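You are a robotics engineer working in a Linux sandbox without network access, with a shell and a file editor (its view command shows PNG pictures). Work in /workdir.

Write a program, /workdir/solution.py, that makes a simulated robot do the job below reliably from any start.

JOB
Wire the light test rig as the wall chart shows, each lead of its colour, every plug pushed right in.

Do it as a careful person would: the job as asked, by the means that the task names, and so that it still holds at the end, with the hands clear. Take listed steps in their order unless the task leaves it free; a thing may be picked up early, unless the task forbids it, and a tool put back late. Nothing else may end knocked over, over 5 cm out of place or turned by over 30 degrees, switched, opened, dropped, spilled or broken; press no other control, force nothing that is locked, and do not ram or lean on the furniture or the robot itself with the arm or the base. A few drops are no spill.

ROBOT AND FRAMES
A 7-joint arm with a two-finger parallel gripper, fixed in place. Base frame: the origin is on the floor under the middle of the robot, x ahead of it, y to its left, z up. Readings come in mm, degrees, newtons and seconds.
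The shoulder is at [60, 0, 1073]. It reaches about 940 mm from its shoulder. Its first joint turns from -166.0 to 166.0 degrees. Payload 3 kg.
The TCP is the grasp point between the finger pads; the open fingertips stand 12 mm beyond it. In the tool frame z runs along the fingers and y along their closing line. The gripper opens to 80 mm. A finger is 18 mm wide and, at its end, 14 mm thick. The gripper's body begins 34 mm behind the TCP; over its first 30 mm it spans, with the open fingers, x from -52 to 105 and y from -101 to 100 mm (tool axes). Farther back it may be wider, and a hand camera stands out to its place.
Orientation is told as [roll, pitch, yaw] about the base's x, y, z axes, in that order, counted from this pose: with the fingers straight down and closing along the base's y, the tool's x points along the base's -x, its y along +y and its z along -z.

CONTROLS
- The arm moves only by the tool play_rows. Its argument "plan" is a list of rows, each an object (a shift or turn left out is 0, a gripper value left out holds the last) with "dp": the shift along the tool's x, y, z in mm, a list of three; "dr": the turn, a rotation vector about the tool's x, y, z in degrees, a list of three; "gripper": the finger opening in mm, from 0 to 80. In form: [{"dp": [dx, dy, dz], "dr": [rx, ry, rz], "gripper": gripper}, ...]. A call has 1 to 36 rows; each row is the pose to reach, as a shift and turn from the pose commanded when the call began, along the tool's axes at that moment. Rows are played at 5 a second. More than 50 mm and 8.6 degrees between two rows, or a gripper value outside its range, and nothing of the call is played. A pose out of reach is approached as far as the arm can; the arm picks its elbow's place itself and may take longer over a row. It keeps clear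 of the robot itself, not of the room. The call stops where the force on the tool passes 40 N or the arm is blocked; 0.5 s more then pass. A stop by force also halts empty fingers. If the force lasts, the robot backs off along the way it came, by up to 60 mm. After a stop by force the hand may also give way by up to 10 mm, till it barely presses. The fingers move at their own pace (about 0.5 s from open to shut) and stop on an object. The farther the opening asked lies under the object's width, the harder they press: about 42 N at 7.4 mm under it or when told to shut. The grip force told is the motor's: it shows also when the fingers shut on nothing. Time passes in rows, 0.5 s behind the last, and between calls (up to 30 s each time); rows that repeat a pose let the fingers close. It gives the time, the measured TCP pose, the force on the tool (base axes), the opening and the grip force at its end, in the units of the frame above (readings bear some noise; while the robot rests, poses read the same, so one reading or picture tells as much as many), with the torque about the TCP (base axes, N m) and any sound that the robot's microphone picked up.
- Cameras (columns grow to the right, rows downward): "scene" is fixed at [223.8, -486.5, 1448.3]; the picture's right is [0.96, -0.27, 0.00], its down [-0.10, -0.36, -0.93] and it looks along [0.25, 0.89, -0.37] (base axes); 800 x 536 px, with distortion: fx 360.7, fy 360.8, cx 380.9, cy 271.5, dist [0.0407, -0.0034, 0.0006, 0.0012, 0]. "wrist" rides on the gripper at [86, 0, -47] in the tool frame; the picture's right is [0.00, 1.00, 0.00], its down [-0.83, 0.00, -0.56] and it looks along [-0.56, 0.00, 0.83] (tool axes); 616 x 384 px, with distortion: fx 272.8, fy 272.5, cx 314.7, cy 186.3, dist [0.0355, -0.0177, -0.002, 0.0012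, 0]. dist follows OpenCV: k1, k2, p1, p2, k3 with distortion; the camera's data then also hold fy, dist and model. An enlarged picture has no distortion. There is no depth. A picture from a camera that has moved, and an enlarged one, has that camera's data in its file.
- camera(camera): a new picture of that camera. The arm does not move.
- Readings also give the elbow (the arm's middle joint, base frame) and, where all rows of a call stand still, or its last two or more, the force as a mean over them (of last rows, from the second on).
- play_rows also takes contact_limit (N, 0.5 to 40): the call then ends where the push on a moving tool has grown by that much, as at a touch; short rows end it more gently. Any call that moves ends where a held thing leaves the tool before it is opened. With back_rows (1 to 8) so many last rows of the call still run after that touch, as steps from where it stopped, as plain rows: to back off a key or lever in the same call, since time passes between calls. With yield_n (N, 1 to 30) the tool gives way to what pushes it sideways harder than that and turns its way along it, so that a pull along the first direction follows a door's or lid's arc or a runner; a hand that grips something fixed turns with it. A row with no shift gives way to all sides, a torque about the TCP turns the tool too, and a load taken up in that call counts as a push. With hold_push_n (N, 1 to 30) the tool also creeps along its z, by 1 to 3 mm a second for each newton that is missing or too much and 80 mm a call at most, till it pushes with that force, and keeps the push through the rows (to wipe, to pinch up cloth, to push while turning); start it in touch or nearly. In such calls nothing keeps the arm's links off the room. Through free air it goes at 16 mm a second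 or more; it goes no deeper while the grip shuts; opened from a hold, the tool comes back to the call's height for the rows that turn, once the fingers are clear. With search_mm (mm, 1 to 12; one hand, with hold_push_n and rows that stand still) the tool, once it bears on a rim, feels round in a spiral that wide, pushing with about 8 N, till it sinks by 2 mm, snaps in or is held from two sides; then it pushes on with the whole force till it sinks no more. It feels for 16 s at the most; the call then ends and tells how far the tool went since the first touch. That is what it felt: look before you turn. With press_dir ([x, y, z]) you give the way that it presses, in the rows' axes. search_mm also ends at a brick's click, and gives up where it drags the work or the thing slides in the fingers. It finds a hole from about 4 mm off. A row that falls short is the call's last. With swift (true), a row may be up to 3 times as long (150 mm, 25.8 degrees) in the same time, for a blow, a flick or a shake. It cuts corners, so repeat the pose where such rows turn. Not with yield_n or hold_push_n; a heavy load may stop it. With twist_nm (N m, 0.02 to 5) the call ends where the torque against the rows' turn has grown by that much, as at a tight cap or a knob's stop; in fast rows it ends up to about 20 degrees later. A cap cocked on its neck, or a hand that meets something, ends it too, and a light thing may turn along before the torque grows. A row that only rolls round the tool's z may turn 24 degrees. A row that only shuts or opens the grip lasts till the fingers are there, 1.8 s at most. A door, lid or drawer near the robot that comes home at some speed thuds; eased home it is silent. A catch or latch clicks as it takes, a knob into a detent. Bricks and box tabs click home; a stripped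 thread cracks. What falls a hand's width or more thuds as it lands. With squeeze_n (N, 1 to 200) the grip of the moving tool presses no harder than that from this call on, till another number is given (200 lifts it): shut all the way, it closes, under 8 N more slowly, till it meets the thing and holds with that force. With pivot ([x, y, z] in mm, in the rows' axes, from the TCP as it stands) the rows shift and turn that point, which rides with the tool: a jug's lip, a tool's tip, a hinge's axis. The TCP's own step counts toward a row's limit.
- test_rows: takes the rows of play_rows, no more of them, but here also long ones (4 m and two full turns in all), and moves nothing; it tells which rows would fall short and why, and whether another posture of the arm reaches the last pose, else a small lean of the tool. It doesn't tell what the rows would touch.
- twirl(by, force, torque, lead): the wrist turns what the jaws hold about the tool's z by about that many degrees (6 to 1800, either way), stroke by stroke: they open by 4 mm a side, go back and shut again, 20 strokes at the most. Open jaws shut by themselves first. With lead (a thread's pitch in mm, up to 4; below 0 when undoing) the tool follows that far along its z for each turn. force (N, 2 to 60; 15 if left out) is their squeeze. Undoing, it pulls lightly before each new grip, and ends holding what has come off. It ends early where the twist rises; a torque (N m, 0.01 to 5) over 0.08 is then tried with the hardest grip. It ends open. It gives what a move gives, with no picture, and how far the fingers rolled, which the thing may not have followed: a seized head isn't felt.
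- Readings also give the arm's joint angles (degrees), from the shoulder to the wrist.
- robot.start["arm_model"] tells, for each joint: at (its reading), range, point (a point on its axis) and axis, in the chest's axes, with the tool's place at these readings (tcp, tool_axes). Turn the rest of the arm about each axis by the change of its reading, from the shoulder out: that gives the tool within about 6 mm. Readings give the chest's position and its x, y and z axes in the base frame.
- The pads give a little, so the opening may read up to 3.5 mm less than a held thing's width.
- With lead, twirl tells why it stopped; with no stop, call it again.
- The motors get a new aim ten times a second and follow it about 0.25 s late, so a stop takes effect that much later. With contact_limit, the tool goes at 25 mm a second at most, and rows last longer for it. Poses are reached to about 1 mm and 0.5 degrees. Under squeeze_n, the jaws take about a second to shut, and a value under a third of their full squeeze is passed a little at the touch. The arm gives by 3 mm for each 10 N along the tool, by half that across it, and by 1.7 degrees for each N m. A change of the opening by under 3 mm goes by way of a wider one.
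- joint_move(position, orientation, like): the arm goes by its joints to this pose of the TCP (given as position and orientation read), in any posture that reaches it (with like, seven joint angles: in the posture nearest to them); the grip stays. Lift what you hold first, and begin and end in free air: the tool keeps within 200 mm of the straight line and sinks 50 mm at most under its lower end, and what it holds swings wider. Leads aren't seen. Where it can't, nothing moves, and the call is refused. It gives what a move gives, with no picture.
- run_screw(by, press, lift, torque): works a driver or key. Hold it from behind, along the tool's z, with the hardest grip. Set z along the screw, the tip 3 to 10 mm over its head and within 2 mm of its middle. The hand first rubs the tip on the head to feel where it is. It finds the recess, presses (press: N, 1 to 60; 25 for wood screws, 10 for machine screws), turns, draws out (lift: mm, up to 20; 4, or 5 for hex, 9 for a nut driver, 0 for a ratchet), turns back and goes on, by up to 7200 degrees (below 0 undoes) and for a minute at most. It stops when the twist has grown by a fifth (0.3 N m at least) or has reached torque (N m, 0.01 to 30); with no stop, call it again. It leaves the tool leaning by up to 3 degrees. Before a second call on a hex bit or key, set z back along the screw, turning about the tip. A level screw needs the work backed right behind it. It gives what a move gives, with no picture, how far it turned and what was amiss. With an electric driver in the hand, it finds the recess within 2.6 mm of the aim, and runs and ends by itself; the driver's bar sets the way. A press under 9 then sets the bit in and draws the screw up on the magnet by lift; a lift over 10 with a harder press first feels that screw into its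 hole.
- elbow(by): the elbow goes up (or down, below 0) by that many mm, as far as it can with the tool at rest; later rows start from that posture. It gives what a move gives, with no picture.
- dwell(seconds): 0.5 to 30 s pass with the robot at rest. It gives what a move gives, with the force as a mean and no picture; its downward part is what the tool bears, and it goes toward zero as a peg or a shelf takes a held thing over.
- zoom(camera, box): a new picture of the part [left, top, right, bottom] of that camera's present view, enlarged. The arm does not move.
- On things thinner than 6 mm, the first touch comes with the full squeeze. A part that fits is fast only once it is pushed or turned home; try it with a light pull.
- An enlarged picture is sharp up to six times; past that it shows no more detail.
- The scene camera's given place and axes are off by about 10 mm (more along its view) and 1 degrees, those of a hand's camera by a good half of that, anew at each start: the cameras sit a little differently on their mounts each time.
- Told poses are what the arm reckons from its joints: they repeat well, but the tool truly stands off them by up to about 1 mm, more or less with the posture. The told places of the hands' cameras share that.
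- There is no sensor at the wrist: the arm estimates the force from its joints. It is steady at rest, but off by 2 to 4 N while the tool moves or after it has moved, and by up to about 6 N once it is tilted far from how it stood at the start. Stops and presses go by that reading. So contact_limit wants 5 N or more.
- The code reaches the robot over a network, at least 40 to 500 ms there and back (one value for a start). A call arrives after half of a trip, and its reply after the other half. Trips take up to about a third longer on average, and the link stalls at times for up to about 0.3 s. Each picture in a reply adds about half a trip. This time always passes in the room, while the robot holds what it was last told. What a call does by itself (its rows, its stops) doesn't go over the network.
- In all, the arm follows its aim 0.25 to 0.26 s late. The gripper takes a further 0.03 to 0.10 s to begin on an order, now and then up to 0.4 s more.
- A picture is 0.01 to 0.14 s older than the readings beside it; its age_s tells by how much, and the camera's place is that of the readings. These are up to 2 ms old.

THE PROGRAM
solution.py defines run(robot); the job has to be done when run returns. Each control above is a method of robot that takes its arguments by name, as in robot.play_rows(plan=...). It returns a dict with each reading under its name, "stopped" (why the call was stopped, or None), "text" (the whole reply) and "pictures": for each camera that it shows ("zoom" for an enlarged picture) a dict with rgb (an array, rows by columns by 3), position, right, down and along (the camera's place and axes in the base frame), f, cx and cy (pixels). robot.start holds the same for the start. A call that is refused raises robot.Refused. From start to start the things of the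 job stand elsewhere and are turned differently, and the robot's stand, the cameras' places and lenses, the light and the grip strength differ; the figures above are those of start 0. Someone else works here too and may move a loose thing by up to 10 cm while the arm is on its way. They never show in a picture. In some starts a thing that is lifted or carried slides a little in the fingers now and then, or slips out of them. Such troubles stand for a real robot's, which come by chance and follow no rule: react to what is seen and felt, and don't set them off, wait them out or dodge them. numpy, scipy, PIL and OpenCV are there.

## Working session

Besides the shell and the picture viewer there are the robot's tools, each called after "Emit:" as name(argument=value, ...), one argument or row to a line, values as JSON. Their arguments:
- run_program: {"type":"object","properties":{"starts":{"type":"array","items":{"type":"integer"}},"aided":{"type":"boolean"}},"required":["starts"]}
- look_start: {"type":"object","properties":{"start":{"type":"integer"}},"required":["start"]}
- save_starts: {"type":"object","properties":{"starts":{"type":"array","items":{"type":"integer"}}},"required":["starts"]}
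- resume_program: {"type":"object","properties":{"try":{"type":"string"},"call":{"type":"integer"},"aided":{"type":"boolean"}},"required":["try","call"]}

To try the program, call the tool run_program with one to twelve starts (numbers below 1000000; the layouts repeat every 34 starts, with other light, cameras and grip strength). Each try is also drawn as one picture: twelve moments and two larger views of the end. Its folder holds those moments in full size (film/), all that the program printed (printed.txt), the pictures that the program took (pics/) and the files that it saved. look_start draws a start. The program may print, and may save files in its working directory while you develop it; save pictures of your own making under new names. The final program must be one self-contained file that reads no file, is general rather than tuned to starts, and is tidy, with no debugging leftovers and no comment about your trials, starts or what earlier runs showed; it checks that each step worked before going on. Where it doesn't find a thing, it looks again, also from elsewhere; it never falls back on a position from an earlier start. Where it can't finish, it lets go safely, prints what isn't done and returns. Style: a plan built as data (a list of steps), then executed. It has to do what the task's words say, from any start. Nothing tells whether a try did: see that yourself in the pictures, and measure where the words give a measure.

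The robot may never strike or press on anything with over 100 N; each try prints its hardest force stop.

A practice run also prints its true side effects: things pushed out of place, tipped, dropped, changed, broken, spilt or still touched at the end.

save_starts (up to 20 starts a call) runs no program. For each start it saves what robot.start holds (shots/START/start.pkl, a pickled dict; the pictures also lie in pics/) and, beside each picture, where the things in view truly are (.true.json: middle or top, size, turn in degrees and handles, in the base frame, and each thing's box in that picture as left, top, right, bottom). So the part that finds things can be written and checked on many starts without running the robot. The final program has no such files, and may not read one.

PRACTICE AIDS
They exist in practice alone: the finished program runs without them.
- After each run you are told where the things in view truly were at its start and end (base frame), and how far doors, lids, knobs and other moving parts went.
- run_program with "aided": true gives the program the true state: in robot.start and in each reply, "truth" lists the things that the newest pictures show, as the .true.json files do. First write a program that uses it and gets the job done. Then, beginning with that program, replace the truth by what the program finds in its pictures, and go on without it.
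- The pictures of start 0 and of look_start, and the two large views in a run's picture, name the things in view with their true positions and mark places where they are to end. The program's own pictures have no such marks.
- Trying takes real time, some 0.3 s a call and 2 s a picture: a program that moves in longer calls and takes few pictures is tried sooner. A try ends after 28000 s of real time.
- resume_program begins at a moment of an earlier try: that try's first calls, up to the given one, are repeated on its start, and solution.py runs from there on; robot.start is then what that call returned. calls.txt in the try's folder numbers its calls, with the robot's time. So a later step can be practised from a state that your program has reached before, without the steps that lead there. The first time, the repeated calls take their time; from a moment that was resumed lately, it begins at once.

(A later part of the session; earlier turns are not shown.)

```bash
cd /workdir && wc -l src/*.py && cat src/00_head.py src/10_arm.py src/20_view.py
```

```text
   89 src/00_head.py
  106 src/10_arm.py
   87 src/20_view.py
   84 src/30_rig.py
   41 src/35_chart.py
  254 src/40_bench.py
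  185 src/50_grasp.py
  386 src/60_job.py
 1232 total
"""Wire the light test rig as its wall chart shows.

Lengths are in mm and angles in degrees. The rig frame has s along the row of boxes (to the
right), n toward the wall (0 at the boxes' fronts) and z up from the bench. A heading is the way
that a plug's tip, or the hand camera's view, points when seen from above.
"""
import itertools
from contextlib import suppress
from dataclasses import dataclass, replace
from functools import partial
from typing import Callable

import cv2
import numpy as np
from scipy import ndimage, optimize
from scipy.spatial.transform import Rotation

UP = np.array([0.0, 0.0, 1.0])
COLOURS = ("red", "green", "blue", "black")

# The rig's build: places of the sockets along s, and the spans of its boxes.
SOCKETS = {"supply OUT": -340.0, "dimmer IN": -256.0, "dimmer OUT": -204.0, "splitter IN": -132.0,
           "splitter A": -88.0, "splitter B": -44.0, "splitter C": 0.0,
           "red IN": 92.0, "green IN": 187.0, "blue IN": 282.0}
SOCKET_Z = 42.0
BOX_DEPTH, WALL = 80.0, 120.0
BENCH_LEFT, BENCH_RIGHT, BENCH_FRONT = -418, 382, -328
USUAL_BENCH_HEIGHT = 740.0
PLUG_LENGTH, PLUG_RADIUS = 48.0, 7.0
CABLE_LENGTHS = {"red": 405.0, "green": 405.0, "blue": 405.0, "black": 315.0}
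CABLE_STEP = 5.0


class Trouble(Exception):
    """A step did not work."""


def bearing(heading):
    return np.array([np.cos(np.radians(heading)), np.sin(np.radians(heading)), 0.0])


def heading_of(vector):
    return float(np.degrees(np.arctan2(vector[1], vector[0])))


def wrap(angle):
    return (angle + 180.0) % 360.0 - 180.0


def unit(vector):
    return vector / np.linalg.norm(vector, axis=-1, keepdims=True)


def disc(radius):
    reach = int(np.ceil(radius))
    y, x = np.mgrid[-reach:reach + 1, -reach:reach + 1]
    return (np.hypot(x, y) <= radius).astype(np.uint8)


def corners(low, high):
    return np.array(list(itertools.product(*zip(low, high))), float)


@dataclass
class Frame:
    """An upright frame: s to the right of its heading, n along it, z up."""
    origin: np.ndarray
    heading: float

    @property
    def axes(self):
        return np.array([bearing(self.heading - 90), bearing(self.heading), UP])

    def world(self, s, n, z):
        return self.origin + np.stack(np.broadcast_arrays(s, n, z), -1) @ self.axes

    def local(self, points):
        return (np.asarray(points) - self.origin) @ self.axes.T

    def at(self, spots, z):
        return self.world(np.real(spots), np.imag(spots), z)

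    def heading_of(self, way):
        return self.heading + float(np.angle(way / 1j, deg=True))

    def spot_of(self, points):
        return self.local(points) @ (1, 1j, 0)


# ---------------------------------------------------------------- the arm

TOOL_DOWN = np.diag([-1.0, 1.0, -1.0])
WRIST_BACK, WRIST_IN = 207.0, 88.0    # the wrist's middle lies behind the TCP, and in toward the shoulder


@dataclass
class Pose:
    """A pose of the hand. With a lean above 0 the fingers point ahead and the camera is low.

    The heading is not wrapped, so that the difference of two poses tells which way to turn.
    """
    place: np.ndarray
    heading: float
    lean: float = 0.0

    @property
    def axes(self):
        return Rotation.from_euler("ZY", [self.heading, -self.lean], degrees=True).as_matrix() @ TOOL_DOWN

    def shifted(self, by):
        return Pose(self.place + by, self.heading, self.lean)

    def toward(self, other, step=40.0, turn=7.0):
        """The poses on the straight way to another one."""
        shift, swing, tilt = other.place - self.place, other.heading - self.heading, other.lean - self.lean
        count = int(np.ceil(max(np.linalg.norm(shift) / step, np.hypot(swing, tilt) / turn, 1)))
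        return [Pose(self.place + shift * t, self.heading + swing * t, self.lean + tilt * t)
                for t in np.arange(1, count + 1) / count]


class Arm:
    """Moves the hand through poses and keeps the newest readings."""

    def __init__(self, robot):
        self.robot = robot
        self.shoulder = np.array(robot.start["chest position"]) + robot.start["arm_model"]["point"][0]
        self.take(robot.start)

    def take(self, reply):
        self.reply = reply
        self.joints = np.array(reply["joint angles"], float)
        self.width = float(reply["gripper_width"])
        self.force = np.array(reply.get("mean force", reply["ft_force"]), float)
        self.axes = Rotation.from_euler("xyz", reply["orientation"], degrees=True).as_matrix() @ TOOL_DOWN
        place, ahead = np.array(reply["position"], float), heading_of(self.axes[:, 1]) - 90
        wound = self.azimuth(place) - self.joints[4] * np.cos(np.radians(self.joints[5])) - self.joints[6]
        lean = np.degrees(np.arctan2(self.axes[:, 2] @ bearing(ahead), -self.axes[2, 2]))
        self.pose = Pose(place, wound + wrap(ahead - wound), float(lean))
        return reply

    def azimuth(self, place):
        return heading_of(place - self.shoulder)

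    def stretch(self, pose):
        """How far the wrist would stand from the shoulder."""
        joint = pose.place - WRIST_BACK * pose.axes[:, 2]
        return np.linalg.norm(joint - WRIST_IN * bearing(self.azimuth(joint)) - self.shoulder)

    def rows(self, poses):
        return [{"dp": (self.axes.T @ (pose.place - self.pose.place)).tolist(),
                 "dr": Rotation.from_matrix(self.axes.T @ pose.axes).as_rotvec(degrees=True).tolist()}
                for pose in poses]

    def play(self, rows, **options):
        try:
            return self.take(self.robot.play_rows(plan=rows, **options))
        except self.robot.Refused as refusal:
            raise Trouble(f"a move was refused: {refusal}") from refusal

    def move(self, *waypoints, opening=None, step=40.0, turn=7.0, **options):
        """Go through the waypoints and settle; tells whether the last one was reached."""
        poses = []
        for before, after in zip((self.pose,) + waypoints, waypoints):
            poses += before.toward(after, step, turn)
        while poses:
            swing = np.cumsum(np.abs(np.diff([self.pose.heading] + [pose.heading for pose in poses])))
            count = min(34, int(np.sum(swing < 165)))
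            part, poses = poses[:count], poses[count:]
            rows = self.rows(part if poses else part + part[-1:] * 2)
            if opening is not None:
                rows[0]["gripper"] = opening
            stopped = self.play(rows, **options)["stopped"]
            if stopped or np.linalg.norm(self.pose.place - part[-1].place) > 4 \
                    or abs(self.pose.heading - part[-1].heading) > 2.5:
                return False
        return True

    def go(self, *waypoints, **options):
        if not self.move(*waypoints, **options):
            raise Trouble("the hand did not get where it was sent")

    def grip(self, opening):
        self.play([{"gripper": opening}] * 4)
        return self.width

    def straighten(self):
        """Bring an elbow that has swung aside back over the arm. The hand must be in free air."""
        if abs(self.joints[2]) > 30:
            azimuth = self.azimuth(self.pose.place)
            like = [azimuth, 0, 0, self.joints[3], 0, self.joints[5], azimuth - self.pose.heading]
            with suppress(self.robot.Refused):
                self.take(self.robot.joint_move(position=self.reply["position"], orientation=self.reply["orientation"],
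                                                like=[float(angle) for angle in like]))


# ---------------------------------------------------------------- pictures

class View:
    """A picture with its camera. `mount` corrects the camera's told place and axes."""

    def __init__(self, picture, mount=None, hand=None):
        self.rgb, self.hand = np.asarray(picture["rgb"]), hand
        self.told_place = np.array(picture["position"], float)
        self.told_axes = Rotation.from_matrix([picture["right"], picture["down"], picture["along"]]).as_matrix()
        self.focal = np.array([picture["f"], picture.get("fy", picture["f"])], float)
        self.centre = np.array([picture["cx"], picture["cy"]], float)
        self.distortion = np.array(picture.get("dist", np.zeros(5)), float)
        self.correct(np.zeros(6) if mount is None else mount)

    def correct(self, mount):
        self.place = self.told_place + mount[:3] @ self.told_axes
        self.axes = Rotation.from_rotvec(mount[3:], degrees=True).as_matrix() @ self.told_axes

    def pixel(self, points):
        seen = (np.asarray(points, float) - self.place) @ self.axes.T
        x, y = np.moveaxis(np.clip(seen[..., :2] / np.maximum(seen[..., 2:], 1.0), -1.8, 1.8), -1, 0)
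        k1, k2, p1, p2, k3 = self.distortion
        r = x * x + y * y
        gain = 1 + r * (k1 + r * (k2 + r * k3))
        bent = np.stack([x * gain + 2 * p1 * x * y + p2 * (r + 2 * x * x),
                         y * gain + 2 * p2 * x * y + p1 * (r + 2 * y * y)], -1)
        return bent * self.focal + self.centre

    def ray(self, pixels):
        bent = (np.asarray(pixels, float) - self.centre) / self.focal
        flat = cv2.undistortPoints(bent.reshape(-1, 1, 2), np.eye(3), self.distortion).reshape(bent.shape)
        return unit(np.concatenate([flat, np.ones_like(flat[..., :1])], -1) @ self.axes)

    def at_height(self, pixels, height):
        ray = self.ray(pixels)
        return self.place + ray * ((height - self.place[2]) / ray[..., 2:])

    def sample(self, points, image=None):
        """The picture's values at a 2-D grid of points."""
        pixels = self.pixel(points).astype(np.float32)
        return cv2.remap(self.rgb if image is None else image, pixels[..., 0], pixels[..., 1], cv2.INTER_LINEAR)

    def outline(self, *solids):
        """A mask of the pixels that convex solids, given by their corners, cover."""
        mask = np.zeros(self.rgb.shape[:2], np.uint8)
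        for solid in solids:
            cv2.fillConvexPoly(mask, cv2.convexHull(np.round(self.pixel(solid)).astype(np.int32)), 1)
        return mask

    def unhidden(self):
        """A mask of the pixels that the fingers leave free."""
        place, axes, width = self.hand
        finger = np.vstack([corners((-12, width / 2 - 3, -6), (12, width / 2 + 18, 16)),
                            corners((-13, width / 2 - 3, -45), (13, width / 2 + 32, -30))])
        mask = 1 - self.outline(*(place + finger * (1, side, 1) @ axes.T for side in (1, -1)))
        mask[[0, 1, -2, -1]] = mask[:, [0, 1, -2, -1]] = 0
        return mask


class Eye:
    """The hand camera."""

    def __init__(self, arm):
        self.arm, self.mount = arm, np.zeros(6)
        view = View(arm.robot.start["pictures"]["wrist"])
        self.seat = arm.axes.T @ (view.place - arm.pose.place), view.axes @ arm.axes

    def view_of(self, picture):
        return View(picture, self.mount, (self.arm.pose.place, self.arm.axes, self.arm.width))

    def look(self):
        return self.view_of(self.arm.robot.camera(camera="wrist")["pictures"]["wrist"])

    def pose_for(self, place, heading, tilt):
        """The hand's pose that puts the camera there, looking `tilt` ahead of straight down."""
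        along = self.seat[1][2]
        pose = Pose(place, heading, tilt - np.degrees(np.arctan2(-along[0], along[2])))
        return pose.shifted(-pose.axes @ self.seat[0])


def tints(rgb):
    """How purely red, green and blue each pixel is."""
    rgb = rgb.astype(np.float32)
    return np.stack([(rgb[..., i] - np.maximum(rgb[..., i - 1], rgb[..., i - 2])) / (rgb[..., i] + 15)
                     for i in range(3)], -1)
```

```bash
cd /workdir && cat src/40_bench.py
```

```text
# ---------------------------------------------------------------- seeing the leads

def patch(along, across):
    """Spots that fill a rectangle of a plug's own plane, and its mirror image beyond the axis."""
    spots = np.add.outer(*(np.linspace(a, b, int((b - a) / 2.5) + 2) * k for (a, b), k in ((along, 1), (across, 1j))))
    return np.r_[spots.ravel(), spots.ravel().conj()]


# Where a plug shows its colour or black, and where it does not: weight, colour (else its own), spots.
PLUG_LOOKS = [(1.0, None, patch((-13, 13), (1, 6))), (-0.5, None, patch((-13, 13), (8.5, 10.5))),
              (-0.3, None, patch((15.5, 18), (1, 6))), (-0.3, None, patch((-21, -17), (5.5, 7.5))),
              (0.4, "black", patch((-23, -16), (0.5, 2))), (-0.3, "black", patch((16, 22), (0.5, 2))),
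              (0.2, None, patch((-29, -26), (0.5, 1)))]
REAR_LOOKS = [(0.5, None, patch((-14.5, -12), (4, 6))), (-0.4, None, patch((-20.5, -18), (5, 7))),
              (0.5, "black", patch((-23, -18), (0.5, 2))), (0.2, None, patch((-30, -27), (0.5, 1)))]


@dataclass(eq=False)
class Plug:
    """A plug's middle and the way that its tip points, as complex numbers s + n j."""
    colour: str
    spot: complex
    way: complex
    likeness: float = 0.0
    socket: str = None

    @property
    def tail(self):
        return self.spot - self.way * PLUG_LENGTH / 2

    def overlaps(self, other):
        mine, theirs = (plug.spot + plug.way * np.arange(-12, 13, 3) for plug in (self, other))
        return np.abs(mine[:, None] - theirs).min() < 9


class TopView:
    """A picture redrawn as a map of the bench with 1 mm cells, and split by the leads' colours."""

    def __init__(self, view, rig):
        self.view, self.rig, self.corner = view, rig, complex(BENCH_LEFT, BENCH_FRONT)
        self.nadir = rig.spot_of(view.place)
        spots = np.add.outer(1j * np.arange(BENCH_FRONT, 0), np.arange(BENCH_LEFT, BENCH_RIGHT))
        points = rig.at(spots, PLUG_RADIUS)
        self.seen = cv2.erode(view.sample(points, view.unhidden()), disc(3), borderValue=0).astype(np.float32)
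        rgb = view.sample(points)
        rgb[self.seen == 0] = np.median(rgb[self.seen > 0], axis=0)
        ground = cv2.resize(cv2.medianBlur(rgb[::3, ::3].copy(), 21), rgb.shape[1::-1])
        ratio = rgb / cv2.GaussianBlur(ground.astype(np.float32) + 1, (0, 0), 5)
        purity = ratio - np.maximum(np.roll(ratio, 1, -1), np.roll(ratio, 2, -1))
        matt = cv2.morphologyEx(ratio.max(-1), cv2.MORPH_OPEN, disc(2))
        paints = [*np.moveaxis((purity - 0.06) / (0.5, 0.22, 0.33), -1, 0),
                  (0.65 - matt) / 0.3 - 6 * np.maximum(purity.max(-1) - 0.06, 0)]
        self.paint = {colour: np.clip(paint, 0, 1) * self.seen for colour, paint in zip(COLOURS, paints)}

    def read(self, layer, spots):
        cells = np.asarray(spots) - self.corner
        return ndimage.map_coordinates(layer, [cells.imag.ravel(), cells.real.ravel()], order=1).reshape(cells.shape)

    def lowered(self, spots):
        """Where things at the sockets' height show on this map."""
        height = self.rig.local(self.view.place)[2]
        return self.nadir + (spots - self.nadir) * (height - PLUG_RADIUS) / (height - SOCKET_Z)

    def socket_plug(self, due):
        """A plug that is due in a socket, as its rear shows; its likeness is low if the socket is empty."""
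        spots = due.spot + np.add.outer(np.arange(-2, 2.1, 1.0), 1j * np.arange(-11, 5, 0.5)).ravel()
        scores = sum(weight * self.read(self.paint[paint or due.colour], self.lowered(spots[:, None] + 1j * shape))
                     .mean(1) for weight, paint, shape in REAR_LOOKS)
        return replace(due, spot=spots[scores.argmax()], likeness=scores.max())

    def as_shown(self, plug):
        """The plug, put where its cable begins on this map."""
        return replace(plug, spot=self.lowered(plug.tail) + plug.spot - plug.tail) if plug.socket else plug

    def likeness(self, colour, spots, ways):
        return sum(weight * self.read(self.paint[paint or colour], spots[:, None] + ways[:, None] * shape).mean(1)
                   for weight, paint, shape in PLUG_LOOKS)

    def fit(self, colour, spot):
        """The plug near a spot that is most like what the map shows."""
        way = 1.0
        for shift, turns in ((4, np.arange(0, 360, 15)), (1.5, np.arange(-12, 13, 4)), (0.5, np.arange(-3, 4, 1))):
            steps = shift * np.arange(-2, 3)
            a, b, turn = (grid.ravel() for grid in np.meshgrid(steps, steps[1:-1], turns))
            ways = way * np.exp(1j * np.radians(turn))
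            spots = spot + ways * (a + 1j * b)
            scores = self.likeness(colour, spots, ways)
            spot, way = spots[scores.argmax()], ways[scores.argmax()]
        body = spot + way * patch((-11, 11), (0.5, 5.5))
        solid = np.mean(np.max([self.read(paint, body) for paint in self.paint.values()], 0) > 0.35)
        return Plug(colour, spot, way, scores.max() - 2 * (1 - solid))

    def plugs(self, colour, reach):
        """The loose plugs of a colour within `reach` to either side of the camera."""
        depth = cv2.distanceTransform((self.paint[colour] > 0.4).astype(np.uint8), cv2.DIST_L2, 5)
        depth[:, np.abs(np.arange(BENCH_LEFT, BENCH_RIGHT) - self.nadir.real) > reach] = 0
        found = []
        while depth.max() > 4:
            row, column = np.unravel_index(depth.argmax(), depth.shape)
            found.append(self.fit(colour, self.corner + complex(column, row)))
            middle = found[-1].spot - self.corner
            for x, y in ((column, row), (middle.real, middle.imag)):
                cv2.circle(depth, (int(x), int(y)), 9, 0, -1)
        return found

    def cable(self, colour):
        """Masks of the thin lines of a colour, and of what may hide such lines."""
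        drawn = (self.paint[colour] > 0.45).astype(np.uint8)
        hidden = np.max([self.seen == 0, cv2.morphologyEx(drawn, cv2.MORPH_OPEN, disc(5))]
                        + [self.paint[other] > 0.3 for other in COLOURS if other != colour], 0)
        hidden = cv2.dilate(hidden.astype(np.uint8), disc(2)) > 0
        return (drawn > 0) & ~hidden, hidden

    def follow(self, plug, length):
        """Step by step, the likeliest courses of a plug's cable, with their last ways and their costs."""
        drawn, hidden = self.cable(plug.colour)
        off = np.minimum((ndimage.distance_transform_edt(~drawn) / 3) ** 2, np.where(hidden, 0.4, 1.2)) - 0.6
        turns = np.radians([-160, -45, -32, -22, -15, -9, -4, 0, 4, 9, 15, 22, 32, 45, 160, 180])
        courses, ways = np.array([[self.as_shown(plug).tail]]), np.array([-plug.way])
        bends = costs = np.zeros(1)
        for _ in range(int(length / CABLE_STEP)):
            ways = ways[:, None] * np.exp(1j * turns)
            spots = courses[:, -1:] + ways * CABLE_STEP
            costs = (costs[:, None] + 0.9 + self.read(off, spots) + self.read(off, spots + ways * CABLE_STEP) / 2
                     + np.minimum(2 * turns ** 2 + 4 * (turns - bends[:, None]) ** 2, 4)).ravel()
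            spots, ways, order = spots.ravel(), ways.ravel(), costs.argsort()
            cells = np.round(spots / 2.5) + 1000 * np.round(np.angle(ways) / 0.2)
            kept = order[np.sort(np.unique(cells[order], return_index=True)[1])[:600]]
            courses, bends = np.c_[courses[kept // len(turns)], spots[kept]], turns[kept % len(turns)]
            ways, costs = ways[kept], costs[kept]
            yield courses, ways, costs

    def course(self, plug, length):
        """The likeliest course of a plug's cable, and where along it the cable shows."""
        *_, (courses, _, _) = self.follow(plug, length)
        near = cv2.dilate(self.cable(plug.colour)[0].astype(np.float32), disc(1.5))
        return courses[0], self.read(near, courses[0]) > 0.5

    def links(self, plugs):
        """For each two plugs, how unlike one cable the best course between them is, and that course."""
        best = {}
        for plug in plugs:
            due = CABLE_LENGTHS[plug.colour]
            for courses, ways, costs in self.follow(plug, due + 80):
                misfit = max(abs(CABLE_STEP * (courses.shape[1] - 1) - due) - 35, 0) / 8
                for other in plugs:
                    arrival = costs + misfit + np.abs(courses[:, -1] - self.as_shown(other).tail) / 3 \
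                        + 2 * np.abs(ways - other.way)
                    best[frozenset((plug, other))] = min(
                        best.get(frozenset((plug, other)), (np.inf, None)), (arrival.min(), courses[arrival.argmin()]),
                        key=lambda link: link[0])
        return best

    def covered(self, colour, courses):
        """The area of a colour's cable that lies along some courses."""
        along = np.zeros(self.seen.shape, np.uint8)
        for cells in (course - self.corner for course in courses):
            cv2.polylines(along, [np.c_[cells.real, cells.imag].round().astype(np.int32)], False, 1, 9)
        return np.sum(self.cable(colour)[0] * along, dtype=int)


class Twins:
    """Keeps track of which ends belong together where two leads share a colour.

    A guess has a cost, four ends (two of one lead, then two of the other) and for each end a leeway,
    which tells how readily it may have moved since.
    """
    STILL, DRAGGED = 12.0, 50.0

    def __init__(self):
        self.guesses, self.stirred = [(0.0, (None,) * 4, (self.STILL,) * 4)], True

    def note(self, plug, moved):
        """Take in that the hand puts a plug somewhere else, which may drag its mate along."""
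        for k, (cost, ends, leeways) in enumerate(self.guesses):
            for i in (i for i, end in enumerate(ends) if end is plug):
                self.guesses[k] = (cost, ends[:i] + (moved,) + ends[i + 1:],
                                   leeways[:i ^ 1] + (self.DRAGGED,) + leeways[(i ^ 1) + 1:])
                self.stirred = True

    @staticmethod
    def drift(old, new, leeway):
        if old is None or new is None:
            return 0.0
        if new.socket:
            return 50.0 * (new.socket != old.socket)
        return min(abs(new.spot - old.spot) + 25 * abs(new.way - old.way), 150) / leeway

    @staticmethod
    def side_by_side(a, b):
        """Whether two plugs lie as the ends of one lead do when it is laid out folded."""
        across = (b.spot - a.spot) / a.way
        apart = abs(across.imag) + 1j * across.real
        return not (a.socket or b.socket) and abs(a.way - b.way) < 0.3 and abs(apart - 52) < 12

    def looks(self, pairing, links, top):
        """How badly a pairing fits the picture."""
        whole = [pair for pair in pairing if None not in pair]
        shown = sum(top.covered(next(iter(pair)).colour, [links[pair][1] for pair in whole]) for pair in whole[:1])
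        return sum(min(links[pair][0], 20) - 8 * self.side_by_side(*pair) for pair in whole) - shown / 50

    def pairs(self, ends, top):
        """Sort the ends now seen into two leads."""
        steps = [(sum(map(self.drift, before, order, leeways)), cost, before, order)
                 for order in itertools.permutations((ends + [None] * 4)[:4]) for cost, before, leeways in self.guesses]
        links = top.links(ends) if self.stirred or min(step[0] for step in steps) > 3 else None
        best = {}
        for drift, cost, before, order in sorted(steps, key=lambda step: step[0] + step[1]):
            pairing = frozenset((frozenset(order[:2]), frozenset(order[2:])))
            if pairing not in best:
                best[pairing] = (cost + drift + (self.looks(pairing, links, top) if links else 0),
                                 tuple(new or old for new, old in zip(order, before)), (self.STILL,) * 4)
        self.guesses, self.stirred = sorted(best.values(), key=lambda guess: guess[0]), False
        likeliest = self.guesses[0][1]
        return [[end for end in pair if end in ends] for pair in (likeliest[:2], likeliest[2:])]


class Survey:
    """The plugs in the sockets and on the bench, and the room between the leads, from top views."""

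    def __init__(self, tops, seats):
        self.tops, self.read = tops, tops[0].read
        found = [self.top_over(due.spot).socket_plug(due) for due in seats]
        self.inserted = [plug for plug in found if plug.likeness > 0.6]
        sighted = [(plug.likeness - abs(plug.spot - top.nadir) / 2000, plug)
                   for top in tops for colour in COLOURS for plug in top.plugs(colour, 175)
                   if not any(plug.overlaps(top.as_shown(other)) for other in self.inserted)]
        self.loose = []
        for _, plug in sorted(sighted, key=lambda sighting: -sighting[0]):
            if plug.likeness > 0.8 and not any(plug.overlaps(other) for other in self.loose):
                self.loose.append(plug)
        columns = np.arange(BENCH_LEFT, BENCH_RIGHT)
        nearest = np.argmin([np.abs(columns - top.nadir.real) + 1000 * (1 - top.seen) for top in tops], 0)
        self.cover = {colour: np.choose(nearest, [top.paint[colour] > least for top in tops]).astype(np.float32)
                      for colour, least in zip(COLOURS, (0.4, 0.4, 0.4, 0.75))}
        self.clutter = np.max(list(self.cover.values()), 0)
        for plug in self.loose:
            ends = [plug.spot + plug.way * along - tops[0].corner for along in (-8, 8)]
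            cv2.line(self.clutter, *((round(end.real), round(end.imag)) for end in ends), 4.0, 11)
        self.room = cv2.distanceTransform((self.clutter == 0).astype(np.uint8), cv2.DIST_L2, 5)

    def top_over(self, spot):
        return min(self.tops, key=lambda top: abs(top.nadir - spot))

    def foreign(self, plug, spots):
        """How much of other things than the plug itself lies at some spots."""
        own = (spots - plug.spot) / plug.way
        on_plug = (np.abs(own.imag) < np.interp(own.real, (-30, -18, 17, 17.1), (6, 10, 10, 4), left=0)) \
            & (own.real < PLUG_LENGTH / 2 + 2)
        across = sum(self.read(self.cover[colour], spots[on_plug]).sum()
                     for colour in COLOURS if colour not in (plug.colour, "black"))
        return across + self.read(self.clutter, spots[~on_plug]).sum()
```

```bash
cd /workdir && cat src/50_grasp.py
```

```text
# ---------------------------------------------------------------- choosing grasps

FINGER_REACH, FINGER_WIDTH, FINGER_THICKNESS = 12.0, 18.0, 14.0
PLUGGING_LEAN = 16.0                  # keeps the hand off the bulbs and the camera off the bench
PLUGGING_ALONG = -6.0                 # the fingers hold the rear of the plug's body
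WRIST_RANGE = (-108.0, 198.0)         # the hand's headings, counted from the arm's own direction
LEAST_STRETCH = 225.0                 # the elbow folds no farther
HOVER = 130.0


def lattice(low, high, pitch=14.0):
    return np.array(list(itertools.product(*(np.linspace(a, b, int((b - a) / pitch) + 2)
                                             for a, b in zip(low, high)))))


# The hand in tool axes: its body, the block on its front, the camera and the wrist.
HAND = np.vstack([lattice((-28, -101, -100), (28, 101, -34)), lattice((-52, -16, -77), (-29, 16, -43)),
                  lattice((30, -18, -75), (105, 18, -43)), lattice((-50, -50, -270), (50, 50, -100), 40)])
FINGER = np.vstack([corners((-9, 0, -10), (9, FINGER_THICKNESS, FINGER_REACH)), corners((-10, 0, -34), (10, 26, -25))])

# What stands about, in the rig frame: the boxes, the knob, the bulbs, the wall and what adjoins the bench.
FIXTURES = [((-378, 0, 0), (315, WALL, 77)), ((-250, 20, 0), (-210, 60, 90)), ((72, 20, 0), (302, 60, 142)),
            ((-900, WALL, 0), (900, WALL + 200, 900)), ((BENCH_RIGHT + 6, -500, 0), (900, WALL, 100))]


@dataclass
class Grasp:
    """How the hand is put on a plug. Facing 1 has the camera over the cable, -1 over the tip.

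    `along` is the place gripped, in the plug's own plane; behind its tail that is a piece of its cable,
    which runs the way `bend`.
    """
    plug: Plug
    facing: int
    lean: float
    along: complex
    aside: float = 0.0
    skew: float = 0.0
    gap: float = 6.0
    bend: complex = 1.0
    lift: float = 0.7
    cost: float = 0.0

    @property
    def on_cable(self):
        return abs(self.along) > PLUG_LENGTH / 2

    @property
    def piece(self):
        """What comes between the fingers."""
        if not self.on_cable:
            return self.plug
        return Plug(self.plug.colour, self.plug.spot + self.plug.way * self.along, self.plug.way * self.bend)

    @property
    def opening(self):
        skew, radius = np.radians(abs(self.skew)), 3.0 if self.on_cable else PLUG_RADIUS
        return 2 * radius / np.cos(skew) + FINGER_WIDTH * np.tan(skew) + 2 * (self.gap + abs(self.aside))

    @property
    def height(self):
        """The TCP's height over the bench."""
        lean = np.radians(abs(self.lean))
        over_axis = FINGER_REACH * np.cos(lean) + FINGER_WIDTH / 2 * np.sin(lean) + self.lift - PLUG_RADIUS
        return over_axis + (SOCKET_Z if self.plug.socket else PLUG_RADIUS)

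    @property
    def way(self):
        return self.piece.way * self.facing * np.exp(1j * np.radians(self.skew))

    @property
    def spot(self):
        return self.plug.spot + self.plug.way * self.along + 1j * self.way * self.aside

    def holding(self, plug):
        """The same hold once the fingers have lined the plug up, with the plug somewhere else."""
        return replace(self, plug=plug, aside=0.0, skew=0.0, gap=5.0)


def natural_swing(plug, goal, anchor):
    """The turn that points a plug at the boxes without ever pointing it back along its own lead."""
    direct = np.angle(1j / plug.way, deg=True)
    now, then = plug.spot - anchor, goal - anchor
    swing = np.angle(then / now, deg=True) + np.angle(1j / then, deg=True) - np.angle(plug.way / now, deg=True)
    return float(direct if abs(direct) < 100 else swing)


class Planner:
    """Finds grasps and resting places that the wrist can reach and that leave the hand clear."""

    def __init__(self, arm, rig, survey, inserted, misses):
        self.arm, self.rig, self.survey, self.misses = arm, rig, survey, misses
        self.blocks = np.array(FIXTURES + [((plug.spot.real - 8, -42, 30), (plug.spot.real + 8, 0, 51))
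                                           for plug in inserted], float)

    def pose(self, grasp):
        """The hand's pose for a grasp, with the heading as the wrist would wind to it."""
        place = self.rig.at(grasp.spot, grasp.height)
        middle = self.arm.azimuth(place) + np.mean(WRIST_RANGE)
        return Pose(place, middle + wrap(self.rig.heading_of(grasp.way) - middle), grasp.lean)

    def clear(self, pose, opening):
        finger = FINGER + (0, opening / 2, 0)
        points = self.rig.local(pose.place + np.vstack([HAND, finger, finger * (1, -1, 1)]) @ pose.axes.T)[:, None]
        return np.maximum(self.blocks[:, 0] - points, points - self.blocks[:, 1]).max(-1).min() > 4

    def feasible(self, grasp, spare=0.0):
        pose = self.pose(grasp)
        winding = pose.heading - self.arm.azimuth(pose.place)
        return WRIST_RANGE[0] + spare <= winding <= WRIST_RANGE[1] - spare \
            and self.arm.stretch(pose.shifted(HOVER * UP)) > LEAST_STRETCH and self.clear(pose, grasp.opening)

    def in_the_way(self, grasp):
        """The area of other things that the fingers would land on or sweep up."""
        reach = grasp.opening / 2 + FINGER_THICKNESS + 1
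        zone = np.add.outer(np.arange(-12, 13, 1.5), 1j * np.arange(-reach, reach, 1.5))
        return 1.5 ** 2 * self.survey.foreign(grasp.piece, grasp.spot + grasp.way * zone)

    def way_out(self, grasp):
        """The shift that draws a plug's tip from its socket, or from under a cable, before it is lifted."""
        back = -bearing(self.rig.heading_of(grasp.plug.way))
        if grasp.plug.socket:
            return 40 * back
        zone = np.add.outer(np.arange(12, 30.0), 1j * np.arange(-13, 14.0))
        if self.survey.foreign(grasp.plug, grasp.plug.spot + grasp.plug.way * zone) < 10:
            return np.zeros(3)
        return back * next((far for far in (30, 20, 10) if self.clear(self.pose(grasp).shifted(far * back), 14)), 0)

    def best(self, grasps, extra):
        """The cheapest feasible one of some grasps, or None. Spots where grasps have failed cost more."""
        def cost(grasp):
            return extra(grasp) + (abs(grasp.skew) + abs(grasp.aside)) / 30 + (6 - grasp.gap) / 20 \
                + sum(abs(grasp.spot - miss) < 10 for miss in self.misses)

        rated = [replace(grasp, cost=cost(grasp)) for grasp in grasps if grasp.opening <= 80]
        return next((grasp for grasp in sorted(rated, key=lambda grasp: grasp.cost) if self.feasible(grasp)), None)

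    def for_plugging(self, plug, swing, curl_cost):
        def extra(grasp):
            curls = abs(self.rig.heading - self.pose(grasp).heading - swing) > 180
            return self.in_the_way(grasp) / 7 + curl_cost * curls

        return self.best((Grasp(plug, 1, PLUGGING_LEAN, PLUGGING_ALONG, aside, skew, gap) for aside, skew, gap in
                          itertools.product((0, -8, 8, -16, 16), (0, -10, 10, -20, 20), (6, 3))), extra)

    def for_shifting(self, plug, swing, by_cable):
        """A grasp, on the plug or on its cable, to lay the plug somewhere handier."""
        def extra(grasp):
            pose = self.pose(grasp)
            end = pose.heading + swing - self.arm.azimuth(pose.place)
            short = max(WRIST_RANGE[0] - end, end - WRIST_RANGE[1], 0)
            awkward = 1 + abs(grasp.along) / 80 if grasp.on_cable else abs(grasp.along) / 30
            return self.in_the_way(grasp) / 7 + awkward + max(short - 75, 0) / 20

        course, shown = self.survey.top_over(plug.spot).course(plug, 130)
        course = (course - plug.spot) / plug.way
        pieces = [(course[i], np.exp(1j * np.angle(course[i - 1] - course[i + 1])))
                  for i in range(3, len(course) - 3, 2) if shown[i] and abs(course[i]) > 36]
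        grasps = [Grasp(plug, facing, 0.0, along, 0, skew, 4.0, bend)
                  for facing, (along, bend), skew in itertools.product((1, -1), pieces, (0, -25, 25, -50, 50))]
        if not by_cable:
            grasps += [Grasp(plug, facing, 0.0, along, aside, skew, 4.5) for facing, along, aside, skew in
                       itertools.product((1, -1), (0, -7, 7, 14), (0, -14, 14, -27, 27), (0, -15, 15, -30, 30))]
        return self.best(grasps, extra)

    def resting_place(self, grasp, heading, swing, goal, anchor):
        """Where to lay a held plug so that it can be taken up for plugging; `swing` is its turn to come."""
        options = []
        spots = np.add.outer(np.arange(BENCH_LEFT + 60, BENCH_RIGHT - 110, 15.0),
                             1j * np.arange(BENCH_FRONT + 60, -90, 15.0)).ravel()
        costs = np.maximum(40 - self.survey.read(self.survey.room, spots), 0) / 12 \
            + np.abs(spots - grasp.plug.spot) / 200 + np.abs(spots - goal) / 400 \
            + np.maximum(-200 - spots.imag, 0) / 50 \
            + np.maximum(np.abs(spots - anchor) - CABLE_LENGTHS[grasp.plug.colour] + 100, 0) / 15 \
            + np.maximum(70 - np.abs(spots - anchor), 0) / 25
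        for left in np.arange(0, abs(swing) + 15, 15.0) * np.sign(swing):
            options += [(cost + abs(abs(left) - 45) / 120, spot, left) for cost, spot in zip(costs, spots)]
        for _, spot, left in sorted(options, key=lambda option: option[0]):
            laid = grasp.holding(Plug(grasp.plug.colour, spot, 1j * np.exp(-1j * np.radians(left))))
            if abs(self.pose(laid).heading - heading - (swing - left)) < 90 and self.feasible(laid) \
                    and self.feasible(Grasp(laid.plug, 1, PLUGGING_LEAN, PLUGGING_ALONG), 20):
                return laid
        return None
```

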